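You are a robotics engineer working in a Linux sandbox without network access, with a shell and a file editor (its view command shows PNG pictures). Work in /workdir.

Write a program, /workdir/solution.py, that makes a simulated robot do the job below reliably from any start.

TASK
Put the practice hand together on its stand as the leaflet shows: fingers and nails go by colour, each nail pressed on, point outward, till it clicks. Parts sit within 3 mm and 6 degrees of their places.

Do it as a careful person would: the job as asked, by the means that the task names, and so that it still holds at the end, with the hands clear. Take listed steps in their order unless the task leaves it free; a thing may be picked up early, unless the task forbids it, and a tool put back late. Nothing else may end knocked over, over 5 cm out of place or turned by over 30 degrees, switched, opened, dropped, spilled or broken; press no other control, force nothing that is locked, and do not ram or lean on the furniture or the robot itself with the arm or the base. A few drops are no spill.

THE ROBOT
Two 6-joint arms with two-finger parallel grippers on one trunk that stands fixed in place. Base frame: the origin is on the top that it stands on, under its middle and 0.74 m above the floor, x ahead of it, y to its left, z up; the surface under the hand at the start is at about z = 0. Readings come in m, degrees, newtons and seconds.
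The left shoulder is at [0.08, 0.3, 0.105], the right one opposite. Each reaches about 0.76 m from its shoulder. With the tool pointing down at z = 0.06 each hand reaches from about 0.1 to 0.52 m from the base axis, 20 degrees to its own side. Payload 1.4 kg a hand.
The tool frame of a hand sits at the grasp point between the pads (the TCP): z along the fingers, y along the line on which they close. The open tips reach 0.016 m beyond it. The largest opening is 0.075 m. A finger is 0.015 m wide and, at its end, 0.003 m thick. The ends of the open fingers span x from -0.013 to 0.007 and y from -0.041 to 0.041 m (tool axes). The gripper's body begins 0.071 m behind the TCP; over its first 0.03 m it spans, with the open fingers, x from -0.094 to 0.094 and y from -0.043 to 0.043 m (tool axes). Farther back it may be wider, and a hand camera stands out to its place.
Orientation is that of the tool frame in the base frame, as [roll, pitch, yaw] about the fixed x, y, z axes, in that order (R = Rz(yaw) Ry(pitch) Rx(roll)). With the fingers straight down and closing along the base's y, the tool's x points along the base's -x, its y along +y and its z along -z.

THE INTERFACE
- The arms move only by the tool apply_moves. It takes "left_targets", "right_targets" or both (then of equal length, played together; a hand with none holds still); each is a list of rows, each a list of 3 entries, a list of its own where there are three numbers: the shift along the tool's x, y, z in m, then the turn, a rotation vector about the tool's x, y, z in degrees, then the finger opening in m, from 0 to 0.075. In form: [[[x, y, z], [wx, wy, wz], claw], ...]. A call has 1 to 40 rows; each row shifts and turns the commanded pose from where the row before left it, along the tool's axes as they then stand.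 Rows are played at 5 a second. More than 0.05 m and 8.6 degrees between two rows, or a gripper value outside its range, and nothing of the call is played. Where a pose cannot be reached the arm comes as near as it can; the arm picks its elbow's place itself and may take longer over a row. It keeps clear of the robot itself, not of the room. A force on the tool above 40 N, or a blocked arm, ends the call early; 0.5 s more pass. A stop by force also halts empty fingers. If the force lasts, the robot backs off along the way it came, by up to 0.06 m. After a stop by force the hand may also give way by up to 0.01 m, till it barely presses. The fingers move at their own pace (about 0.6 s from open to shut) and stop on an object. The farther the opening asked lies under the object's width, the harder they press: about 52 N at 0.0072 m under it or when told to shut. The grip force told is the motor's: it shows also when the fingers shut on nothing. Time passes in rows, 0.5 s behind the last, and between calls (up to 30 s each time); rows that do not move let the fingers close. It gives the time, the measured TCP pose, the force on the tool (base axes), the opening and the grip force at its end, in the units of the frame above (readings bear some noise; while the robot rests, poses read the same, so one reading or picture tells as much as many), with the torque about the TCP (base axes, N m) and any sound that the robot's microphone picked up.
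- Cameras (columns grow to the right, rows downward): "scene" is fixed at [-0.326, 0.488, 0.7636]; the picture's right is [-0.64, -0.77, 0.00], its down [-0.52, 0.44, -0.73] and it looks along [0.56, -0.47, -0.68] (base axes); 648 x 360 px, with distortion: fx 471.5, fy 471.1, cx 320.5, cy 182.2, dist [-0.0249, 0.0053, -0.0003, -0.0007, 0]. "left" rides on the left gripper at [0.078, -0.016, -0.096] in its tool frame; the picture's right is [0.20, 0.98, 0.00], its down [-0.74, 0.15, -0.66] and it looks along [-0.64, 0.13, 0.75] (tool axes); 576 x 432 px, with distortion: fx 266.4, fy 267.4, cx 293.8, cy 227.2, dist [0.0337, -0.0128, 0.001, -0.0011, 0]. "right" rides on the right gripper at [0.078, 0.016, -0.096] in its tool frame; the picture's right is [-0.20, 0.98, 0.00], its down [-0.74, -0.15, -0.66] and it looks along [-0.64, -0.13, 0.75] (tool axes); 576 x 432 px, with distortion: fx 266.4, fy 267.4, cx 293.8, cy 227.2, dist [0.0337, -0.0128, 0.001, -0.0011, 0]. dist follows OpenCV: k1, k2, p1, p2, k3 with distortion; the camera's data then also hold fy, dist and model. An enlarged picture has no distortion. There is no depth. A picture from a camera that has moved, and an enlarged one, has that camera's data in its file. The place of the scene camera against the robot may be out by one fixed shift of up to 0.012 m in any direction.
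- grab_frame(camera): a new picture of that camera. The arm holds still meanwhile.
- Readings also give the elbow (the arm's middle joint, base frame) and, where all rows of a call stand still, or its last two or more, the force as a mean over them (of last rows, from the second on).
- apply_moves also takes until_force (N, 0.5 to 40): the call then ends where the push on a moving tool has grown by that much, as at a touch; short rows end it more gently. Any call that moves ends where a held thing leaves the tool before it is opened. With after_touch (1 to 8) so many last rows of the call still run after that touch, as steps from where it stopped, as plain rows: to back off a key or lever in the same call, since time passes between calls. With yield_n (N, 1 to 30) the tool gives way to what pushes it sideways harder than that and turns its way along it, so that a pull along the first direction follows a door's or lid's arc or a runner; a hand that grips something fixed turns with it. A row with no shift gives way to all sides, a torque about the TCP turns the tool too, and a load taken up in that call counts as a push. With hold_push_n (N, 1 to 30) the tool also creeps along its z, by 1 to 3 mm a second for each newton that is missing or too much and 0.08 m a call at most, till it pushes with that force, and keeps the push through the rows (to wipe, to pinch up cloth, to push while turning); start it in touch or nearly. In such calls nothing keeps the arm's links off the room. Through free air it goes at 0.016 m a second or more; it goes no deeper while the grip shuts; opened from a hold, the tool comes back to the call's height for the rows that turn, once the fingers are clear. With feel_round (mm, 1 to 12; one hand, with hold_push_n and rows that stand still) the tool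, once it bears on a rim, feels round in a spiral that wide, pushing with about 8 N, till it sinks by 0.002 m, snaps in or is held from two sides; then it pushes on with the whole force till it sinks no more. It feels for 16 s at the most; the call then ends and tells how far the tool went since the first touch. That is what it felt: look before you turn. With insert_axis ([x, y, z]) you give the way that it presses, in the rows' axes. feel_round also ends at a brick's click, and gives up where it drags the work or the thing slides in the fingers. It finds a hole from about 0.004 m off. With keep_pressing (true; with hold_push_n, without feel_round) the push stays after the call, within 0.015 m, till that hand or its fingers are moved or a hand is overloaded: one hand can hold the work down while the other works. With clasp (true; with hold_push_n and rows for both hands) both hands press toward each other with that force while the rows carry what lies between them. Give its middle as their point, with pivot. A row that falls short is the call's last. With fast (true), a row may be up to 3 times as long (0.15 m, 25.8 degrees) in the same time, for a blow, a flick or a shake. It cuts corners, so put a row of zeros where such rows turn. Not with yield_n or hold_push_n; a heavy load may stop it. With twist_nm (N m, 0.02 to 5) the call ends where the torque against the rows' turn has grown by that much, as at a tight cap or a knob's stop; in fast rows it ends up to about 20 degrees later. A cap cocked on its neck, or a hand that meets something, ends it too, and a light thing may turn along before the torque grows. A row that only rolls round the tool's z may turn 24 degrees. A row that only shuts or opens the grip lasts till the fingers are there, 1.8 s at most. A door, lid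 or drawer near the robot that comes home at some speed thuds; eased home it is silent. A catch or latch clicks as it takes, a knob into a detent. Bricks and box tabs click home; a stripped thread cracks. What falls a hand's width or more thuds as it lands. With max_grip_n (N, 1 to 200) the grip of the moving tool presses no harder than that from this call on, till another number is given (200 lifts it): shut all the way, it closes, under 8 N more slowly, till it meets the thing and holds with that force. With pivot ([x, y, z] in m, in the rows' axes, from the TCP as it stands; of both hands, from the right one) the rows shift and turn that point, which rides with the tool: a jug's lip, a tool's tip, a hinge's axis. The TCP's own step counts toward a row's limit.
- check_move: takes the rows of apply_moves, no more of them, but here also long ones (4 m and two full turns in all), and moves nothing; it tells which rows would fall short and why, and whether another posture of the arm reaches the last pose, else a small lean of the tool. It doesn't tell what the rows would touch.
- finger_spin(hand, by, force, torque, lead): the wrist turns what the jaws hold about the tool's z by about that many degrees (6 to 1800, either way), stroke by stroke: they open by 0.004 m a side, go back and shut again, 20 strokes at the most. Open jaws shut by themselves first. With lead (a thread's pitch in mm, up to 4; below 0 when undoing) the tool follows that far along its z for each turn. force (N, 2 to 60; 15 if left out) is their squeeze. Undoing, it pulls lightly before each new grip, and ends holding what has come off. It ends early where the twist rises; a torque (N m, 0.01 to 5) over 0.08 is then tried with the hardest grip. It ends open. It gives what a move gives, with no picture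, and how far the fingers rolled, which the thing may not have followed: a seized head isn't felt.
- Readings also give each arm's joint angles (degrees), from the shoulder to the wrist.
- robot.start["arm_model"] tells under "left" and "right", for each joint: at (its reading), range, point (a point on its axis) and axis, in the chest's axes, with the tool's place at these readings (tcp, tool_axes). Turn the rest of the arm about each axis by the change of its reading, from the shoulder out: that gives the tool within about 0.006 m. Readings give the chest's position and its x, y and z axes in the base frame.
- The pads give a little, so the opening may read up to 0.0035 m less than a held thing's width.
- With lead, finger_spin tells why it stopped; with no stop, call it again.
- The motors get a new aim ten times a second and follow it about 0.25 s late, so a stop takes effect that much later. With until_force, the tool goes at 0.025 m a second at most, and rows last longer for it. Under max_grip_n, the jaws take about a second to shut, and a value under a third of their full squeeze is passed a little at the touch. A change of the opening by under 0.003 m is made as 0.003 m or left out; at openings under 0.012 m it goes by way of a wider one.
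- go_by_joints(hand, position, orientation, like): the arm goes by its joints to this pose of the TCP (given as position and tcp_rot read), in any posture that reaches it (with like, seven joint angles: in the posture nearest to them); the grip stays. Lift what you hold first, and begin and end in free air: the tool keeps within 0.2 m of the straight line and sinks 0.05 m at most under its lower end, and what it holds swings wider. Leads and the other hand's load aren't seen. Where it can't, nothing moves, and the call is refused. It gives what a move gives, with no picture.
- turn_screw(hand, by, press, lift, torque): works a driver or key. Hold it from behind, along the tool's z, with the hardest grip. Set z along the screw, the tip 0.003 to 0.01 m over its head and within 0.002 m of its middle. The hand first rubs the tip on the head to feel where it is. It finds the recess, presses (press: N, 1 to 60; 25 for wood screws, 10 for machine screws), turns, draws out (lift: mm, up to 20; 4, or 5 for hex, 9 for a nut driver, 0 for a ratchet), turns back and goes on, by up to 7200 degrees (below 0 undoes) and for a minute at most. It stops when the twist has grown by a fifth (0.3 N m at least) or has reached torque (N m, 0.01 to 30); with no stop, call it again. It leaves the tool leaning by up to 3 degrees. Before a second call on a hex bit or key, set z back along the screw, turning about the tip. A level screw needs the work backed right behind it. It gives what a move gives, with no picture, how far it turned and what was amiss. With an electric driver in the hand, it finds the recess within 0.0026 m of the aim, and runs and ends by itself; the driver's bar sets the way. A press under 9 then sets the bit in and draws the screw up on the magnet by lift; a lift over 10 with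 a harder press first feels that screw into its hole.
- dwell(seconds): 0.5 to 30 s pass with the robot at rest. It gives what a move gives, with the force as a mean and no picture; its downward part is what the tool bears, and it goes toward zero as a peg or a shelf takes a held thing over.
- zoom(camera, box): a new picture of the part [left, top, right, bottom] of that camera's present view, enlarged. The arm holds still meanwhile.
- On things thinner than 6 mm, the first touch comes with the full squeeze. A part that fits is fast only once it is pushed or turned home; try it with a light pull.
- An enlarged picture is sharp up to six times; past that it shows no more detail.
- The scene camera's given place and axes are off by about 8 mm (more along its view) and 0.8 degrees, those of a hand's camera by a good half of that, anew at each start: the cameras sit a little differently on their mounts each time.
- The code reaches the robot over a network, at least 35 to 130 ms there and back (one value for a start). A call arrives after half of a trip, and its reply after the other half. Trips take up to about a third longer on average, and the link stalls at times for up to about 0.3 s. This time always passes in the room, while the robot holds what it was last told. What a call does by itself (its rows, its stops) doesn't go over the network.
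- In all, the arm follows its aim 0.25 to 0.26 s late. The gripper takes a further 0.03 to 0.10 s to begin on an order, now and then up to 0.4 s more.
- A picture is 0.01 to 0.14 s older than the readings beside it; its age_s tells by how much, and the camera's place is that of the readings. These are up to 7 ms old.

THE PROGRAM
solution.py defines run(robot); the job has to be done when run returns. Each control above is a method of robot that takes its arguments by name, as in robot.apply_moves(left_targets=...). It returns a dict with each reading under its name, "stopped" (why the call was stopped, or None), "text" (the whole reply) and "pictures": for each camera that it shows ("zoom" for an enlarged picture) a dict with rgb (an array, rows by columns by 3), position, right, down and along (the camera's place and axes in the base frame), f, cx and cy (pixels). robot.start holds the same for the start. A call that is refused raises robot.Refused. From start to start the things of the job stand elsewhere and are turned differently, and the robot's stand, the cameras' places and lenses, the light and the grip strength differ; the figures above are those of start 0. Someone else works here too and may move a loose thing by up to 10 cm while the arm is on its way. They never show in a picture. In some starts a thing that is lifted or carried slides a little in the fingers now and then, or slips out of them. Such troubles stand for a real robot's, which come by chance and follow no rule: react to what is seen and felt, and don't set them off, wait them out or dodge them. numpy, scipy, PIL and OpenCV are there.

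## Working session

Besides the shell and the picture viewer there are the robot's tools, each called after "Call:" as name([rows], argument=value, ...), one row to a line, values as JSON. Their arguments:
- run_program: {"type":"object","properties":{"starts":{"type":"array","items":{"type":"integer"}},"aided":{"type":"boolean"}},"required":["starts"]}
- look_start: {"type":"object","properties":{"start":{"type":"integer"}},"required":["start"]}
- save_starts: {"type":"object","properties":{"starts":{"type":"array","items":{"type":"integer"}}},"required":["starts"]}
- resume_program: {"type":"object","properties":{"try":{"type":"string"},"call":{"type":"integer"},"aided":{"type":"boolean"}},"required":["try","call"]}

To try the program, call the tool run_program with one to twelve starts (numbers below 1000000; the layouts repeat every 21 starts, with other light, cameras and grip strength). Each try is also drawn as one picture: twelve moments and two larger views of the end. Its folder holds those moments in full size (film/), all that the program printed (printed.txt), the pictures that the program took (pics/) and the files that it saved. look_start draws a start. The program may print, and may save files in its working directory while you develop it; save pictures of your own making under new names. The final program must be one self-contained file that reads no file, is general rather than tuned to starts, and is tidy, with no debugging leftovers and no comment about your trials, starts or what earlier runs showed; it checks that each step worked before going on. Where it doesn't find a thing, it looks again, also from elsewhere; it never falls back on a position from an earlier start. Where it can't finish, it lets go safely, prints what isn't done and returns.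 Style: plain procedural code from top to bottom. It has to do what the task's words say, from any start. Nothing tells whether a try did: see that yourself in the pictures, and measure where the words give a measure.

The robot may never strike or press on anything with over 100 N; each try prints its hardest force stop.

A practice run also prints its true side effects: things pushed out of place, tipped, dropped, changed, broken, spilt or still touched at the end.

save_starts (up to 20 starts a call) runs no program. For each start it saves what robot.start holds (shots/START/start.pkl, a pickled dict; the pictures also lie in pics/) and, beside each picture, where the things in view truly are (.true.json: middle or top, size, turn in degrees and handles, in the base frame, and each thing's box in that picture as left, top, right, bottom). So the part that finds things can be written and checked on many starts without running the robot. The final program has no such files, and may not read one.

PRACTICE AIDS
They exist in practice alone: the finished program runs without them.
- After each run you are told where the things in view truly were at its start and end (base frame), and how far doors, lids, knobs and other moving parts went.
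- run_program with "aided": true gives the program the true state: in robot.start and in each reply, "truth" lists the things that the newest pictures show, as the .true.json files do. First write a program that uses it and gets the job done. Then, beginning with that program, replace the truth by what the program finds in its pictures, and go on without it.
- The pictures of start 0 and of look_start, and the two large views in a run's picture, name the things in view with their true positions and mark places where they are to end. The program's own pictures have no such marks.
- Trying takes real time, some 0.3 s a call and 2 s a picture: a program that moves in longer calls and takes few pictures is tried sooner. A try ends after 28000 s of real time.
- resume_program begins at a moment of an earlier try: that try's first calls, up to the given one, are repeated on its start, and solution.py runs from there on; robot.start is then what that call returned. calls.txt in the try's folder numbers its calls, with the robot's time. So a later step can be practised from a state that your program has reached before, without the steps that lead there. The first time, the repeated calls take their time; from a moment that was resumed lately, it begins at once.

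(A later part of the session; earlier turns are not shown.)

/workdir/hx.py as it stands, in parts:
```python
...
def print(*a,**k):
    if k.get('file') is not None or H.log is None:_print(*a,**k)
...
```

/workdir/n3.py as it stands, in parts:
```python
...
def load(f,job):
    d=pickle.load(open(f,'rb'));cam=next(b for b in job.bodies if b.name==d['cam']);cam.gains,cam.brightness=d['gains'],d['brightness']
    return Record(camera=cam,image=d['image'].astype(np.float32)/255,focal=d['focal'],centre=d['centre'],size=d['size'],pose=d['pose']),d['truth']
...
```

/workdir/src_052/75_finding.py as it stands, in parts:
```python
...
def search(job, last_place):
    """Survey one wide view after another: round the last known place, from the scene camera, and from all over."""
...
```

View /workdir/v/a.png

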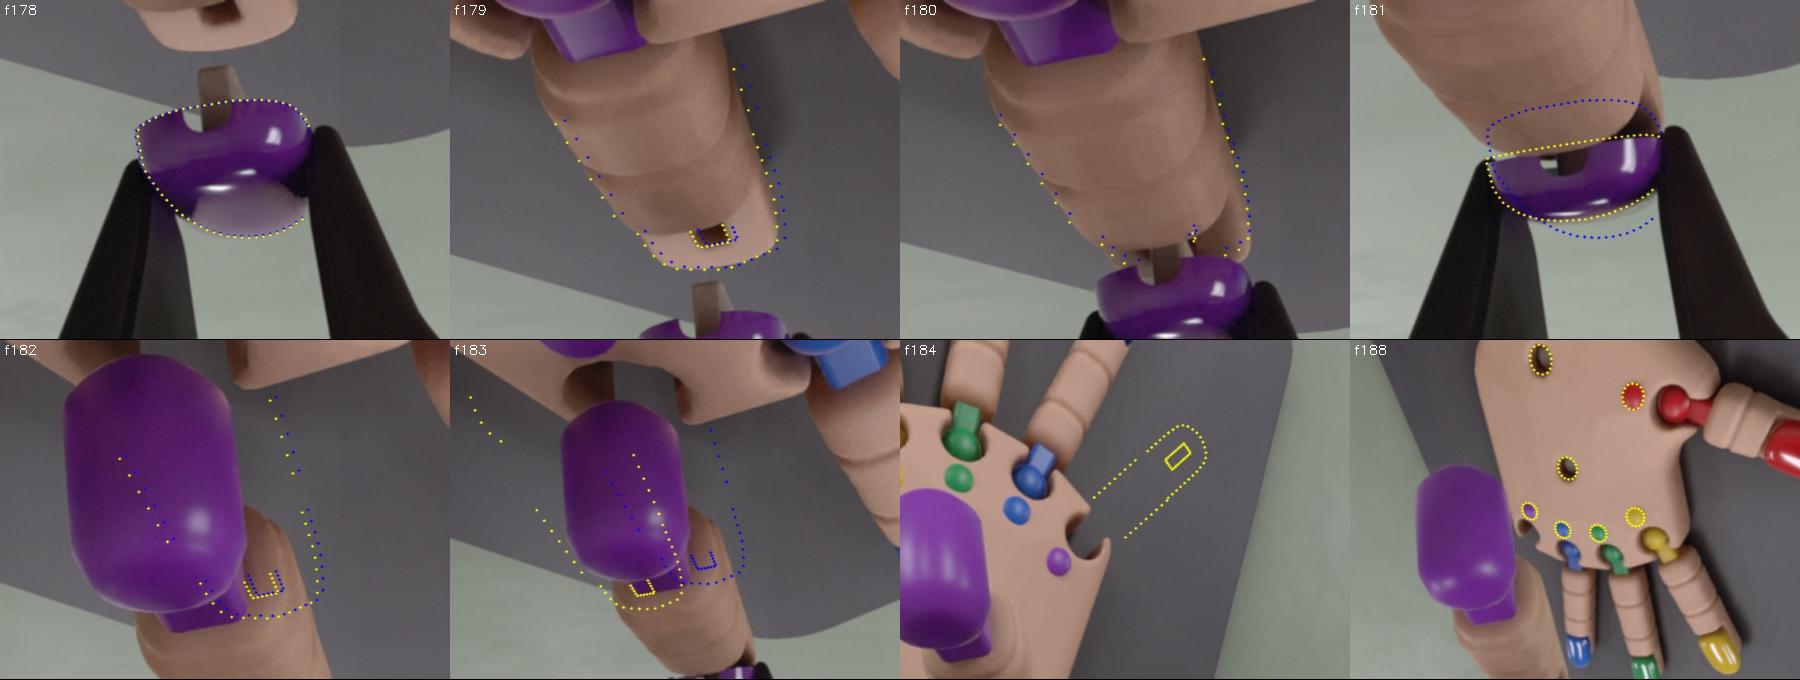

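```bash
cd /workdir && cat > q1.py <<'E'
import re,glob,collections
for f in sorted(glob.glob('runs/0[45]*/log.txt')):
    L=open(f,errors='ignore').read().split('\n');g=''
    for i,l in enumerate(L):
        if ' deliver ' in l:g=re.search(r'\[[^\]]*\] deliver (\[[^\]]*\])',l).group(1)
        m=re.search(r'(pressed \S+ \S+|harder) (True|False) \[.*TRUE off \[(.*)\] tilt (\d+)',l)
        if m:
            o=[float(x) for x in m.group(3).split()];t=int(m.group(4))
            if (m.group(2)=='False' and o[2]<2.3) or t>5:
                fs=[re.sub(r'\s+',' ',x.split('force')[1]) for x in L[max(0,i-7):i] if ' force ' in x]
                print(f.split('/')[1],l[:7],m.group(1),m.group(2),o,'tilt',t,re.sub(r'\s+',' ',g),fs[-2:])
E
python3 q1.py; grep -ah "heard" runs/05*/log.txt runs/049*/log.txt | sed 's/^\[[0-9]*\] //' | sort | uniq -c
```

```text
041_start19 [726] p pressed 0 -0.8 False [0.6, -0.7, -2.2, -3.0] tilt 3 [ -2.4 -3.5 15.4 -92.5 9.1 -179.3] [' 14 [-0.6 -2.5 -5.8]', ' 18 [-1.4 -3.8 -6.8]']
041_start25 [840] p pressed 0 0 False [-1.0, 2.5, 6.8, -4.7] tilt 177 [ 2. -1.2 16.3 -89.9 -9.6 169.6] [' 18 [ 0.3 1.2 -8. ]', ' 22 [ 0. 1.1 -9. ]']
041_start25 [1371]  pressed 0 0 False [-0.5, 0.3, 0.8, 1.0] tilt 1 [ 0.5 0.8 14.3 90.3 1.2 -170.7] [' 18 [-1.2 1.9 -8.3]', ' 22 [-1.9 2.5 -9.1]']
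041_start25 [4549]  pressed 0 0 False [-7.7, 1.8, 6.8, 2.8] tilt 46 [ -2.9 -1.8 12.7 89.3 -13.3 -159.9] [' 3 [-3.3 1.8 -2.7]', ' 6 [ -6.7 2.6 -10.5]']
041_start25 [4569]  pressed 0 0 False [-6.7, 1.6, 6.8, -0.0] tilt 45 [ -2.9 -1.8 12.7 89.3 -13.3 -159.9] [' 3 [-3. 1.3 -4. ]', ' 6 [-4.5 2.7 -7.9]']
041_start25 [4585]  pressed 0.7 0 False [-5.8, 1.4, 6.8, -1.9] tilt 44 [ -2.9 -1.8 12.7 89.3 -13.3 -159.9] [' 3 [-3. 1.9 -3.1]', ' 6 [-4.8 2.5 -9.6]']
041_start25 [4599]  pressed -0.7 0 False [-5.8, 1.4, 9.8, -2.9] tilt 44 [ -2.9 -1.8 12.7 89.3 -13.3 -159.9] [' 3 [-3.5 2.1 -5.6]']
041_start25 [4632]  pressed 0 0 False [-5.6, 2.3, 11.8, -5.7] tilt 43 [ -3.5 1.1 14.7 87.7 -13.9 -159.3] [' 3 [-2.2 3.4 -3.2]']
041_start25 [5169]  pressed 0 0 False [-11.4, 17.8, 0.8, 10.0] tilt 2 [ -3.5 13.2 13.6 -83.7 1.8 122.3] [' 3 [-7.6 5.8 -8.4]']
041_start25 [5203]  pressed -0.7 0 False [-12.5, 16.8, 1.8, 11.0] tilt 0 [ -3.5 13.2 13.6 -83.7 1.8 122.3] [' 3 [-7.4 5.1 -8.1]']
041_start25 [5223]  pressed 0 0.8 False [-14.0, 22.0, -3.2, 11.0] tilt 1 [ -3.5 13.2 13.6 -83.7 1.8 122.3] [' 3 [-10.7 7.5 -12.4]']
041_start25 [5239]  pressed 0 -0.8 False [-12.4, 17.8, 1.8, 11.0] tilt 2 [ -3.5 13.2 13.6 -83.7 1.8 122.3] [' 3 [-7.4 5.4 -8.6]']
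041_start25 [5265]  pressed 0 0 False [-9.4, 17.6, -0.2, 10.0] tilt 5 [ -4.5 15.7 13.6 -81.7 2.9 121.6] [' 3 [-2.5 1.7 -3.1]', ' 6 [ -5.7 6.3 -10.9]']
041_start25 [5298]  pressed 0 0 False [-14.3, 19.0, -3.2, 13.0] tilt 6 [ -4.5 15.8 13.6 -81.7 2.9 121.6] [' 3 [ -9.7 7.4 -13.1]']
043_start462 [1071]  pressed 0 0 True [0.9, -0.2, 1.8, -1.0] tilt 7 [ 0.2 -7.3 15.9 -90.9 -0.1 -154.1] [' 18 [ -3.9 -0.7 -10.6]', ' 22 [ -4.9 -1.7 -14. ]']
043_start463 [1161]  pressed 0 0 False [0.6, 0.3, 0.8, 0.0] tilt 1 [ 0.8 -3.1 14.3 -90.6 -2.9 178.8] [' 18 [-0.1 0.2 -7.6]', ' 22 [-0.6 -0. -8.7]']
043_start465 [864] p pressed 0 0 False [0.1, -0.9, 1.8, 0.0] tilt 1 [ -0.4 -4.9 15.2 -89.9 2.3 -173.1] [' 18 [ 1.7 0.1 -5.4]', ' 22 [ 1.8 0.2 -6.2]']
043_start465 [921] p pressed 0 0 False [1.4, -0.2, 3.8, -1.0] tilt 6 [ 0.1 -4.2 14.6 -90.6 1.4 -172.2] [' 18 [ 2.4 0. -5.2]', ' 22 [ 2.3 -0.1 -5.8]']
043_start465 [928] h harder False [0.4, -0.1, 3.8, -1.0] tilt 6 [ 0.1 -4.2 14.6 -90.6 1.4 -172.2] [' 30 [ 2.6 -0.2 -3.2]', ' 34 [ 0.7 -1.7 -5.2]']
043_start466 [900] p pressed 0 0 False [-0.3, -0.6, 1.8, -0.0] tilt 1 [ -0.4 -0.9 14.8 -89.1 0.8 161.9] [' 18 [-1.4 1.2 -6.9]', ' 22 [-2.2 1.5 -8.4]']
043_start466 [1027]  pressed 0 0 False [0.4, -0.5, 2.8, -2.0] tilt 7 [ -3.1 -5.1 15.5 -93.6 10.5 -163.8] [' 18 [-2.2 -3.1 -9.7]', ' 22 [ -3.6 -4. -13.6]']
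043_start466 [1226]  pressed 0 0 False [1.1, -0.2, 1.8, -0.0] tilt 2 [ -2.5 0.5 14.6 90.9 -10.7 -169.9] [' 18 [-2.8 2.5 -8.9]', ' 22 [ -5. 3.3 -11.3]']
043_start466 [1234]  harder False [0.5, -0.1, 1.8, 1.0] tilt 3 [ -2.5 0.5 14.6 90.9 -10.7 -169.9] [' 30 [ -6.3 4.3 -13. ]', ' 34 [ -6.8 4.6 -14.2]']
043_start467 [620] p pressed 0 0 False [-0.4, -1.1, 5.8, -0.0] tilt 8 [ -0.1 -8.2 16.6 -91.1 -2.2 -172.8] [' 18 [-0.6 -1.9 -2.3]', ' 22 [-0.7 -2.1 -2.5]']
043_start467 [1110]  pressed 0 0 False [2.1, -0.9, 4.8, -1.0] tilt 21 [ -2.6 -1.4 16.4 89. -10.3 179. ] [' 18 [ 0.3 0.2 -4.3]', ' 22 [ 0.3 0.6 -6. ]']
043_start467 [1118]  harder False [2.4, -0.6, 4.8, 1.0] tilt 21 [ -2.6 -1.4 16.4 89. -10.3 179. ] [' 30 [-0.1 2.8 -5.6]', ' 34 [-1.3 3.4 -9.7]']
043_start467 [1239]  harder False [0.5, -0.2, 1.9, -0.0] tilt 1 [ 0.9 -2.3 14.5 90.5 4.3 177.7] [' 30 [ -3.6 -5.2 -11.6]', ' 34 [ -3.2 -4.9 -12.9]']
043_start471 [619] p pressed 0 0 True [-0.1, -0.9, 1.8, -2.0] tilt 6 [ 0.9 -3.5 15.2 -91.1 -4.2 -177.1] [' 18 [ 0.7 1. -6.1]', ' 22 [ 0.7 1.2 -6.8]']
043_start471 [724] p pressed 0 0 False [0.0, -0.5, 1.8, 0.0] tilt 1 [ 0.1 -3.8 15.3 -90.8 -1.9 -175.4] [' 18 [ 1.6 -0.4 -5.2]', ' 22 [ 1.7 -0.2 -6.1]']
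043_start471 [783] p pressed 0 0 False [0.1, -1.2, 1.8, 0.0] tilt 2 [ -0.4 -4.3 14.8 -90.8 0.2 -172.8] [' 18 [ 1. -0.9 -5.3]', ' 22 [ 1. -1.1 -5.8]']
043_start471 [867] p pressed 0 0 True [-0.2, -0.1, 1.8, -1.0] tilt 6 [ 0.5 -5.2 15.3 -91.2 -2.7 -174.4] [' 18 [ 0.5 -1.1 -2.2]', ' 22 [-0. -1.1 -7.1]']
043_start473 [896] h harder False [0.9, -0.3, 1.8, -2.0] tilt 4 [ 0.2 -4.3 14.2 -91.7 -1.9 -175. ] [' 30 [ 1.7 1. -2.9]', ' 34 [ 0. 1.7 -6.4]']
043_start473 [1011]  pressed 0 0 False [0.4, -0.1, 3.8, 0.0] tilt 6 [ 0.4 -3.8 15.1 -91.5 -2.8 -173.5] [' 18 [ 2. 0.7 -4.4]', ' 22 [ 2.4 0.7 -5. ]']
043_start473 [1018]  harder False [0.4, -0.1, 1.8, 0.0] tilt 6 [ 0.4 -3.8 15.1 -91.5 -2.8 -173.5] [' 30 [ 0.2 1.5 -5.2]', ' 34 [-0.3 1.5 -7.6]']
043_start473 [1369]  pressed 0 0 False [0.4, -1.1, -7.1, -1.0] tilt 6 [ -0.7 -1.7 15.5 -90.6 1.8 170.8] [' 18 [-3.1 0.5 -3.9]', ' 22 [-4.5 0.4 -5.2]']
043_start473 [1638]  pressed 0 0 True [0.3, 0.5, 1.8, 0.0] tilt 6 [ 0.4 -3.2 15.2 -90.5 -2.2 178.4] [' 18 [ 1.3 0.1 -6.1]', ' 22 [ 1.3 0.2 -7.2]']
049_start474 [947] p pressed 0 0 False [0.7, -0.3, 1.8, -1.0] tilt 1 [ -0.5 -1.4 14.4 88.6 -1.3 -179.1] [' 18 [ 0.7 -0.8 -7.1]', ' 22 [ 0.5 -1. -8. ]']
049_start474 [1040]  harder False [-0.9, 0.9, 3.8, 0.0] tilt 12 [ -0. -2.8 15.1 -90.8 0.8 170.9] [' 30 [-3.6 -1.7 -8.6]', ' 34 [ -2.9 0.4 -14.1]']
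049_start479 [892] p pressed 0 0 False [0.2, 0.1, 1.8, 0.0] tilt 0 [ -0.1 -2.3 14.8 -90.4 1.2 171.1] [' 18 [-0.2 -0.5 -5. ]', ' 22 [-0.4 -0.4 -5.6]']
049_start480 [682] p pressed 0 0 False [0.3, -0.3, 1.8, -0.0] tilt 1 [ -0.9 -3.1 14.5 -89.9 4.4 178.4] [' 18 [ 0.4 -0.8 -4.4]', ' 22 [ 0.5 -0.9 -5.6]']
049_start481 [810] p pressed 0 0 False [0.3, -0.2, 0.8, 0.0] tilt 3 [ -0.4 -2.1 14.7 -89.9 1.2 174.7] [' 18 [ 0.1 0.3 -5.1]', ' 22 [-0.2 0.6 -6. ]']
049_start481 [879] p pressed 0 0 False [0.0, -0.7, 1.8, -0.0] tilt 5 [ 0.3 -1.5 15.1 -89.8 -0.7 170.9] [' 18 [-2. -3.7 -8.2]', ' 22 [ -3. -4.6 -10.3]']
049_start494 [1004]  pressed 0 0 False [-0.2, 0.3, 1.8, -0.0] tilt 2 [ -0.2 -1.1 16.2 -90.6 -0.4 169.2] [' 18 [-0.9 0.3 -5.9]', ' 22 [-0.7 0.6 -6.6]']
052_start490 [1352]  pressed 0 0 False [0.3, -0.7, 1.8, -1.0] tilt 2 [ -1. -0.1 13.9 89.9 -4. -178.5] [' 18 [-4.3 0. -9.9]', ' 22 [ -6. -1.1 -12.6]']
052_start490 [1746]  pressed 0 0 False [-1.2, -1.4, 7.8, 4.7] tilt 177 [ 2. 0.9 16.7 -91.1 -7.8 160.9] [' 18 [-0.1 0.7 -3.7]', ' 22 [-0.3 0.9 -4.5]']
052_start490 [1754]  harder False [-0.8, -0.5, 12.8, -93.5] tilt 117 [ 2. 0.9 16.7 -91.1 -7.8 160.9] [' 30 [ -3.4 3.3 -12.5]', ' 34 [ -3.5 3.7 -14.2]']
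052_start492 [793] p pressed 0 0 False [0.2, -0.1, 1.8, 2.0] tilt 1 [ 0.5 -2.5 14.9 -89.4 -2.3 170.9] [' 18 [-0.6 1.5 -1.9]', ' 22 [-0.9 1.5 -6.3]']
052_start492 [912] h harder False [0.3, -0.0, 0.8, -1.0] tilt 2 [ -0.6 -0.6 14.9 -91.2 1.2 168.6] [' 30 [-3.6 1.2 -5.6]', ' 34 [-3.8 1.5 -6.1]']
052_start492 [1044]  harder False [0.8, -0.3, 0.9, 0.0] tilt 1 [ -0.9 -1.5 14.7 -89.1 3.2 170.9] [' 30 [-4.3 0.1 -5.5]', ' 34 [-4.4 -0.1 -6. ]']
052_start492 [1132]  harder False [-0.1, -0.3, 1.8, 1.0] tilt 1 [ 0.6 -2. 14.5 -89.7 -2.9 170.4] [' 30 [-3.2 0. -5.7]', ' 34 [-3.2 0.2 -6.9]']
052_start504 [732] p pressed 0 0 False [0.3, -0.2, 1.8, -0.0] tilt 4 [ -0.1 -1.2 13.7 91.7 -1. 179.3] [' 18 [-1. 1.1 -6. ]', ' 22 [-1. 1.2 -6.8]']
052_start505 [864] p pressed 0 0 False [-0.4, -0.4, 1.8, -1.0] tilt 0 [ -0.2 -1.5 14.8 -90.7 1.3 170.3] [' 18 [-1.3 -0.9 -6.6]', ' 22 [-1.9 -1.2 -8. ]']
052_start505 [872] h harder False [-0.4, -0.4, 0.9, -1.0] tilt 1 [ -0.2 -1.5 14.8 -90.7 1.3 170.3] [' 30 [-3.4 -2.4 -9.1]', ' 34 [ -4.2 -2.3 -11.5]']
052_start506 [1038]  harder False [0.5, -1.2, 2.9, 2.0] tilt 6 [ -0.4 -0.9 15. 90.9 -3.3 -179.1] [' 30 [ -5.3 4.1 -18. ]', ' 34 [ -6.1 3.7 -20.1]']
052_start506 [1161]  pressed 0 0 False [-0.6, 0.6, 1.8, -1.0] tilt 21 [ -0.7 -6.7 15.4 88.4 -1.4 143.9] [' 18 [ -1.8 -0.6 -10.1]', ' 22 [ -3. -1.2 -13.4]']
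052_start506 [1168]  harder False [-0.5, -0.2, 1.9, -0.0] tilt 15 [ -0.7 -6.7 15.4 88.4 -1.4 143.9] [' 26 [ -6.4 -3.5 -17.6]', ' 30 [ -7.5 -3.1 -20.5]']
052_start518 [878] h harder False [-0.2, 0.2, 1.8, -2.0] tilt 1 [ -1. -0.8 14.2 89.8 -3.7 -178.7] [' 30 [ -6. -2.3 -10.8]', ' 34 [ -6.1 -2.3 -12.1]']
052_start519 [807] p pressed 0 0 False [0.2, -1.1, 5.8, 1.0] tilt 7 [ 0.2 -2.3 15.5 -90.2 -0.7 170.3] [' 18 [-0.2 -0.7 -2.7]', ' 22 [-0.6 -0.8 -3.7]']
052_start520 [1402]  harder False [0.5, -0.1, 1.9, 1.0] tilt 1 [ -3. -0.7 16.4 -89.6 10. 168. ] [' 30 [ -6.1 1.7 -14.3]', ' 34 [ -6.5 1.8 -15.8]']
     96 TEXT heard: snap
      1 TEXT heard: thud
```

```bash
cd /workdir && grep -av "stops so far\|renewed" runs/052_start506/log.txt | awk -F'[][]' '$2>=1403' | grep -av "guessed\|glimpse\|survey\|neither hand" | cut -c1-170 | head -50; sed -n '/^def take_view/,/^def /p' src/50_seeing.py
```

```text
[1403] STOPPED stopped in row 4 (right hand): the arm was blocked (forearm on something outside); the commanded pose is now the measured one
[1403] TEXT the right forearm leant on something, up to 26 N
[1403] SETBACK the purple finger is nowhere to be seen
[1412] examine purple finger False 0.14 lead 0.09 [167.1  75.1  17.3 -71.4  -0.8 141.6] T [170.  12. 100.] yaw -78 tilt 49
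[1417] examine purple finger False 0.01 lead 0.00 [165.5  75.7  15.2 -72.4   0.8 141.1] T [121.  96. 106.] yaw -121 tilt 19
[1423] examine purple finger False 0.04 lead 0.01 [166.7  67.1  -0.4 -73.3   0.5  -5.5] T [263.  69.  97.] yaw -162 tilt 62
[1438] examine purple finger False 0.02 lead 0.02 [259.5   6.5   3.2  61.6  13.8   6. ] T [273. -67. 113.] yaw 43 tilt 9
[1445] examine purple finger False 0.02 lead 0.01 [259.4   7.2   2.7  61.6  13.6   7.1] T [195.  48. 117.] yaw -98 tilt 9
[1451] examine purple finger False 0.11 lead 0.05 [ 269.6   44.2    1.4 -155.8    1.2   -3.4] T [325.  13.  77.] yaw -173 tilt 50
[1461] examine purple finger False 0.15 lead 0.05 [268.7 -49.3   8.1 -41.8  21.3   1.2] T [232. -64.  55.] yaw -48 tilt 16
[1477] examine purple finger False 0.09 lead 0.10 [ 276.1  -29.6   -0.4 -140.2    1.2    1.7] T [255.   1.  97.] yaw -130 tilt 10
[1481] examine purple finger False 0.08 lead 0.09 [ 316.7  -53.6   -0.3 -144.    -4.7   -0.2] T [357. -81.  76.] yaw -175 tilt 50
[1493] examine purple finger False 0.16 lead 0.09 [ 317.2  -57.6   -1.1 -163.4  -15.3    0.4] T [237. -44.  34.] yaw -53 tilt 36
[1527] examine purple finger False 0.13 lead 0.08 [ 435.8   60.3   11.5 -151.1    6.2   -0.2] T [386.  67. 109.] yaw -140 tilt 38
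[1534] examine purple finger False 0.22 lead 0.11 [515.5  13.8  14.8  -3.5   9.2   1.7] T [463. -16. 112.] yaw -13 tilt 18
[1543] examine purple finger False 0.14 lead 0.09 [513.7  21.   12.6  -9.2   8.5  -3. ] T [417.  14.  65.] yaw -32 tilt 26
[1552] FAILED purple nail TRUE off [-3.9 -7.5 19.8  0. ] tilt 17
[1552] deliver [ -0.9 -10.8  13.4  88.6  -0.9 127.5] seat inf rest 7.8 [123.  77. -24.   0.]
[1566] fit 237 right purple nail m0.54 n34 s2.6 [ 0.3  0.  -1.7  1.3  2.6 -0.2]
[1575] fit 238 right purple nail m0.78 n56 s2.1 [-0.8  0.4  2.2  3.3  6.6 -0.4]
[1575] review purple nail [-187.2 -123.3    4.   -16.9   -1.2   -0.1] TRUE off [-0.2  0.8  3.8  0. ] tilt 18
[1584] CHECKPOINT 1057
[1589] fit 239 left palm m0.87 n97 s1.5 [-0.6  0.7 -1.9  0.2  0.3  0.1]
[1589] fit 240 left red finger m0.95 n94 s0.7 [-0.2  0.4 -0.2 -0.1  0.1 -0.1]
[1589] fit 241 left yellow finger m0.96 n103 s0.9 [ 0.3  0.3  0.4 -0.1 -0.   0.3]
[1589] fit 242 left green finger m0.91 n100 s0.4 [-0.2 -0.1 -0.  -0.  -0.  -0.2]
[1589] fit 243 left blue finger m0.99 n107 s0.9 [-0.3  0.3 -0.3 -0.   0.1 -0.5]
[1589] fit 244 left purple finger None
[1593] fit 245 left palm m0.87 n82 s1.0 [-0.6  0.2 -0.9  0.1  0.1 -0.2]
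[1593] fit 246 left red finger m0.91 n42 s1.2 [ 0.6 -0.2 -0.3 -0.1 -0.1  0.4]
[1593] fit 247 left yellow finger m0.97 n100 s1.3 [ 0.2 -0.6 -0.3 -0.2 -0.1 -0.1]
[1593] fit 248 left green finger m0.96 n94 s1.4 [-0.4  0.2  0.1  0.1  0.5  0.1]
[1593] fit 249 left blue finger m0.93 n55 s1.5 [-0.4  0.3  0.3  0.3 -0.  -0. ]
[1593] fit 250 left purple finger None
[1593] advance palm [-0.9  0.6  0.1  0.   0.   0.5] seated True clicked False T [493. -65.  23.] yaw -2 tilt 0
[1593] DONE palm TRUE off [-0. -1.  0.  1.] tilt 0
[1593] CHECKPOINT 1071
[1593] advance red finger [ 0.5  0.7 -0.4  0.3  0.4  1. ] seated True clicked False T [433. -42.  20.] yaw 61 tilt 0
[1593] DONE red finger TRUE off [ 1.3  1.1 -0.5  0.8] tilt 0
[1593] CHECKPOINT 1071
[1597] examine palm True 0.65 lead 0.65 [500.2 -60.5  12.   -2.    0.6  -0.3] T [493. -65.  23.] yaw -2 tilt 0
[1600] examine yellow finger True 0.69 lead 0.69 [471.9  -3.7  12.8  19.3  -0.5 -10.4] T [459.  28.  20.] yaw 20 tilt 0
[1600] advance yellow finger [ 0.1  0.2  0.  -0.4 -1.3 -0.6] seated True clicked False T [459.  28.  20.] yaw 20 tilt 0
[1600] DONE yellow finger TRUE off [ 0.7  0.5 -0.5 -0.2] tilt 0
[1600] CHECKPOINT 1075
[1603] examine palm True 0.70 lead 0.70 [499.6 -60.8  11.   -2.    0.2  -0.1] T [493. -65.  23.] yaw -2 tilt 0
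[1605] examine green finger True 0.67 lead 0.67 [492.6   1.2  12.6   0.6   0.1   3.7] T [492.  40.  20.] yaw 0 tilt 0
[1605] advance green finger [-0.1  0.2  0.   0.1  0.8 -2.1] seated True clicked False T [492.  40.  20.] yaw 0 tilt 0
[1610] fit 255 left green finger m0.86 n95 s1.0 [-0.6  0.3  0.2  0.1 -0.1  0.1]
[1612] fit 256 left green finger m0.90 n98 s1.1 [-0.2 -0.4  0.  -0.1 -0.2 -0.1]
def take_view(job, camera, window=None):
    """An undistorted picture of a window of a camera's view, or of all of it."""
    window = [0, 0, *camera.size] if window is None else window
    reply = listen(job, job.robot.zoom(camera=camera.name, box=[int(round(edge)) for edge in window]))
    picture = reply["pictures"]["zoom"]
    if camera.hand:
        note_joints(job, camera.hand, read_joints(camera.hand, picture_pose(picture) @ inverse(camera.nominal)))
    image = cv2.GaussianBlur(picture["rgb"].astype(np.float32) / 255, (0, 0), 0.7)
    return Record(camera=camera, image=image, focal=picture["f"], centre=np.array([picture["cx"], picture["cy"]]),
                  size=np.array(image.shape[1::-1]), pose=place_of(camera))


def project(lens, points):
```

```bash
cd /workdir && cat > q2.py <<'E'
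import re,glob,collections,numpy as np
R=collections.defaultdict(list);PH=[]
for f in sorted(glob.glob('runs/04[39]*/log.txt')+glob.glob('runs/05[2-9]*/log.txt')+glob.glob('runs/06*/log.txt')):
    L=open(f,errors='ignore').read().split('\n');g='';stage=None;ph=None;force=None;clickforce=None
    for i,l in enumerate(L):
        if ' deliver ' in l:g=[float(x) for x in re.search(r'deliver \[([^\]]*)\]',l).group(1).split()]
        if ' force ' in l and 'TEXT' not in l:force=float(l.split('force')[1].split()[0])
        if ' pressed ' in l and 'TRUE' in l:stage='press'
        if ' harder ' in l:stage='harder'
        if 'press_home' in l:stage='home';ph=[float(x) for x in re.search(r'press_home \w+ \[([^\]]*)\]',l).group(1).split()];PH.append([f.split('/')[1],l[:6],ph,False])
        if 'snap' in l and 'heard' in l:
            clickforce=force
            if PH and stage=='home' and not any(' before ' in x for x in L[i-9:i]):PH[-1][3]=True
        m=re.search(r'DONE (\w+) nail TRUE off \[(.*)\] tilt (\d+)',l)
        if m and stage:
            o=[float(x) for x in m.group(2).split()]
            R[stage].append((int(m.group(3)),o[2],abs(o[3]),np.hypot(o[0],o[1]),f.split('/')[1],l[:6],m.group(1),ph[4:] if stage=='home' else g[4:],clickforce));stage=None
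for k,v in R.items():
    a=np.array([x[:4] for x in v]);print(k,len(v),'tilt hist',np.bincount(a[:,0].astype(int)),'z',np.percentile(a[:,1],[5,50,95,100]),'yaw',np.percentile(a[:,2],[50,95,100]),'xy',np.percentile(a[:,3],[50,95,100]).round(1))
    for x in v:
        if x[0]>=5 or x[1]>2.5 or x[2]>=4:print('   ',x)
print('press_home tries',len(PH),'clicks',sum(p[3] for p in PH))
for p in PH:
    if not p[3]:print(p[0],p[1],np.round(p[2][3:]))
E
python3 q2.py
```

```text
Traceback (most recent call last):
  File "/workdir/q2.py", line 7, in <module>
    if ' force ' in l and 'TEXT' not in l:force=float(l.split('force')[1].split()[0])
                                                ~~~~~^^^^^^^^^^^^^^^^^^^^^^^^^^^^^^^^
ValueError: could not convert string to float: 'on'
```

```bash
cd /workdir && sed -i "s/if ' force ' in l and 'TEXT' not in l:/if ']  force ' in l:/" q2.py && python3 q2.py
```

```text
press 99 tilt hist [16 42 24  8  4  3  1  1] z [0.8 1.8 1.8 1.8] yaw [1. 2. 4.] xy [0.6 1.3 1.6]
    (6, 1.8, 0.0, np.float64(0.58309518948453), '043_start462', '[1074]', 'blue', [-0.1, -154.1], 18.0)
    (5, 1.8, 2.0, np.float64(0.5385164807134504), '043_start464', '[1422]', 'purple', [19.9, -165.9], 18.0)
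    (7, 1.8, 1.0, np.float64(0.5385164807134504), '043_start467', '[629] ', 'red', [-2.2, -172.8], 30.0)
    (5, 1.8, 2.0, np.float64(0.1414213562373095), '043_start471', '[622] ', 'red', [-4.2, -177.1], 18.0)
    (5, 0.8, 1.0, np.float64(1.140175425099138), '043_start471', '[870] ', 'purple', [-2.7, -174.4], 18.0)
    (2, 1.8, 4.0, np.float64(0.41231056256176607), '043_start472', '[1492]', 'purple', [1.9, -174.5], 14.0)
harder 35 tilt hist [ 5  6 10  4  5  2  2  1] z [-0.2  1.8  1.8  2.8] yaw [0.  1.3 2. ] xy [0.6 1.3 1.8]
    (6, 1.8, 1.0, np.float64(0.31622776601683794), '043_start464', '[686] ', 'red', [0.7, 167.0], 15.0)
    (4, 2.8, 0.0, np.float64(0.282842712474619), '043_start466', '[910] ', 'red', [0.8, 161.9], 26.0)
    (5, 0.8, 2.0, np.float64(0.7280109889280518), '043_start472', '[783] ', 'red', [-2.0, -169.8], 10.0)
    (6, 1.8, 1.0, np.float64(1.392838827718412), '043_start473', '[915] ', 'yellow', [-1.9, -175.0], 10.0)
    (7, 1.8, 1.0, np.float64(0.8602325267042626), '049_start479', '[903] ', 'purple', [1.2, 171.1], 30.0)
    (5, 1.8, 0.0, np.float64(0.9486832980505138), '049_start481', '[887] ', 'yellow', [-0.7, 170.9], 20.0)
home 15 tilt hist [6 5 2 0 2] z [-0.2   0.8   1.43  2.9 ] yaw [1.  3.3 4. ] xy [0.7 1.2 1.2]
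    (2, 2.9, 4.0, np.float64(0.41231056256176607), '049_start482', '[1232]', 'purple', [0.0, 178.5], 5.0)
press_home tries 16 clicks 15
052_start490 [1471] [-90.   4. 178.]
```

```bash
cd /workdir && grep -a "STOPPED\|leant\|END GAP\|DESYNC" runs/052_*/log.txt | cut -c1-230; python3 - <<'E'
import numpy as np
np.set_printoptions(precision=0,suppress=True,linewidth=200)
m=np.load('/workdir/runs/052_start506/misses.npy')
for r in m[(m[:,-1]>1383)&(m[:,-1]<1413)]:print(r[-1].round(),np.degrees(r[19:25]),'->',np.degrees(r[25:31]))
E
awk '$2>1390 && $2<1410' runs/052_start506/calls.txt
```

```text
runs/052_start475/log.txt:[135] STOPPED stopped in row 1 (right hand): the held thing left the tool; the commanded pose is now the measured one
runs/052_start475/log.txt:[913] END GAP right [-9.  52.1]
runs/052_start475/log.txt:[1013] END GAP right [-8.7 32.4]
runs/052_start475/log.txt:[1657] END GAP right [-6.8 72.7]
runs/052_start490/log.txt:[193] STOPPED stopped in row 22 (right hand): the force on the tool passed its limit at 55 N (the readings are from after the stop); the commanded pose is now the measured one
runs/052_start490/log.txt:[293] END GAP left [-101.5   44.3]
runs/052_start490/log.txt:[306] STOPPED stopped in row 13 (left hand): the held thing left the tool; the commanded pose is now the measured one
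runs/052_start490/log.txt:[306] END GAP left [-24.5  66.8]
runs/052_start490/log.txt:[403] END GAP right [ 33.2 -19.8]
runs/052_start490/log.txt:[683] STOPPED stopped in row 25 (left hand): the held thing left the tool; the commanded pose is now the measured one
runs/052_start490/log.txt:[791] END GAP right [-5.5 68.5]
runs/052_start490/log.txt:[1038] STOPPED stopped in row 3 (left hand): the held thing left the tool; the commanded pose is now the measured one
runs/052_start490/log.txt:[1495] END GAP right [-6.4 34.3]
runs/052_start490/log.txt:[1840] STOPPED stopped in row 29 (left hand): the held thing left the tool; the commanded pose is now the measured one
runs/052_start490/log.txt:[1900] STOPPED stopped in row 3 (right hand): the held thing left the tool; the commanded pose is now the measured one
runs/052_start490/log.txt:[3523] DESYNC right [21.8 12.4  5.9  2.9 -4.8  0.1] at [ 33.5  63.3  23.3  82.   -4.  110.3]
runs/052_start490/log.txt:[3586] END GAP right [-9. 52.]
runs/052_start490/log.txt:[3589] DESYNC right [ 35.7  -4.8 -14.4  -1.2  -7.3   2. ] at [ 55.1  40.6  60.9  65.  -12.3 -43. ]
runs/052_start490/log.txt:[3599] STOPPED stopped in row 3 (right hand): the held thing left the tool; the commanded pose is now the measured one
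runs/052_start490/log.txt:[3857] STOPPED stopped in row 4 (right hand): the held thing left the tool; the commanded pose is now the measured one
runs/052_start490/log.txt:[3860] END GAP right [-19.  70.]
runs/052_start492/log.txt:[562] END GAP left [-236.    27.5]
runs/052_start492/log.txt:[572] END GAP left [-242.6   52. ]
runs/052_start492/log.txt:[819] END GAP left [ 51.2 -24.2]
runs/052_start505/log.txt:[205] STOPPED stopped in row 32 (left hand): the force on the tool passed its limit at 46 N (the readings are from after the stop); the commanded pose is now the measured one
runs/052_start505/log.txt:[584] END GAP left [ 75.3 -20.3]
runs/052_start506/log.txt:[1403] STOPPED stopped in row 4 (right hand): the arm was blocked (forearm on something outside); the commanded pose is now the measured one
runs/052_start506/log.txt:[1403] TEXT the right forearm leant on something, up to 26 N
runs/052_start510/log.txt:[670] END GAP right [ 51.7 -24.1]
runs/052_start512/log.txt:[347] END GAP left [ 74.9 -16.1]
runs/052_start512/log.txt:[363] END GAP left [-51.1  26.6]
runs/052_start518/log.txt:[1054] END GAP left [  75.7 -189.7]
runs/052_start518/log.txt:[1082] END GAP left [-186.3   42.8]
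1384.0 [ 68.  22.  81.  84.   1. 111.] -> [ 40.  22. 100.  75. -28. 110.]
1392.0 [ 40.  22. 100.  75. -28. 110.] -> [ 80.  -3. 115.  57.  26.  44.]
1409.0 [-37. -12.  83.  71. -30.  88.] -> [ 32. -12. 116.  56. -46.  48.]
1412.0 [ 32. -12. 116.  56. -46.  48.] -> [ 47.   6. 114.  40. -34.  37.]
953 1392.5 s apply_moves
954 1392.6 s zoom
955 1401.5 s apply_moves
956 1402.8 s apply_moves
957 1403.8 s go_by_joints
958 1408.8 s apply_moves
959 1408.9 s zoom
960 1409.0 s zoom
961 1409.2 s zoom
962 1409.3 s zoom
```

```bash
cd /workdir && ls runs/052_start506/ | grep -v "^f[0-9]" | head -30; ls runs/052_start506/film; ls runs/052_start506/pics | head -5; awk '$2>1400 && $2<1405' runs/052_start506/calls.txt
```

```text
calls.txt
ck1057.pkl
ck1071.pkl
ck1075.pkl
ck1099.pkl
ck1207.pkl
ck1208.pkl
ck1220.pkl
ck1221.pkl
ck191.pkl
ck227.pkl
ck271.pkl
ck311.pkl
ck350.pkl
ck399.pkl
ck511.pkl
ck580.pkl
ck627.pkl
ck65.pkl
ck760.pkl
film
film.png
log.txt
misses.npy
pics
printed.txt
solution.py
00_0s.png
01_58s.png
02_104s.png
03_185s.png
04_268s.png
05_418s.png
06_593s.png
07_863s.png
08_1014s.png
09_1253s.png
10_1466s.png
11_1790s.png
000_left.json
000_left.png
000_right.json
000_right.png
000_scene.json
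955 1401.5 s apply_moves
956 1402.8 s apply_moves
957 1403.8 s go_by_joints
```

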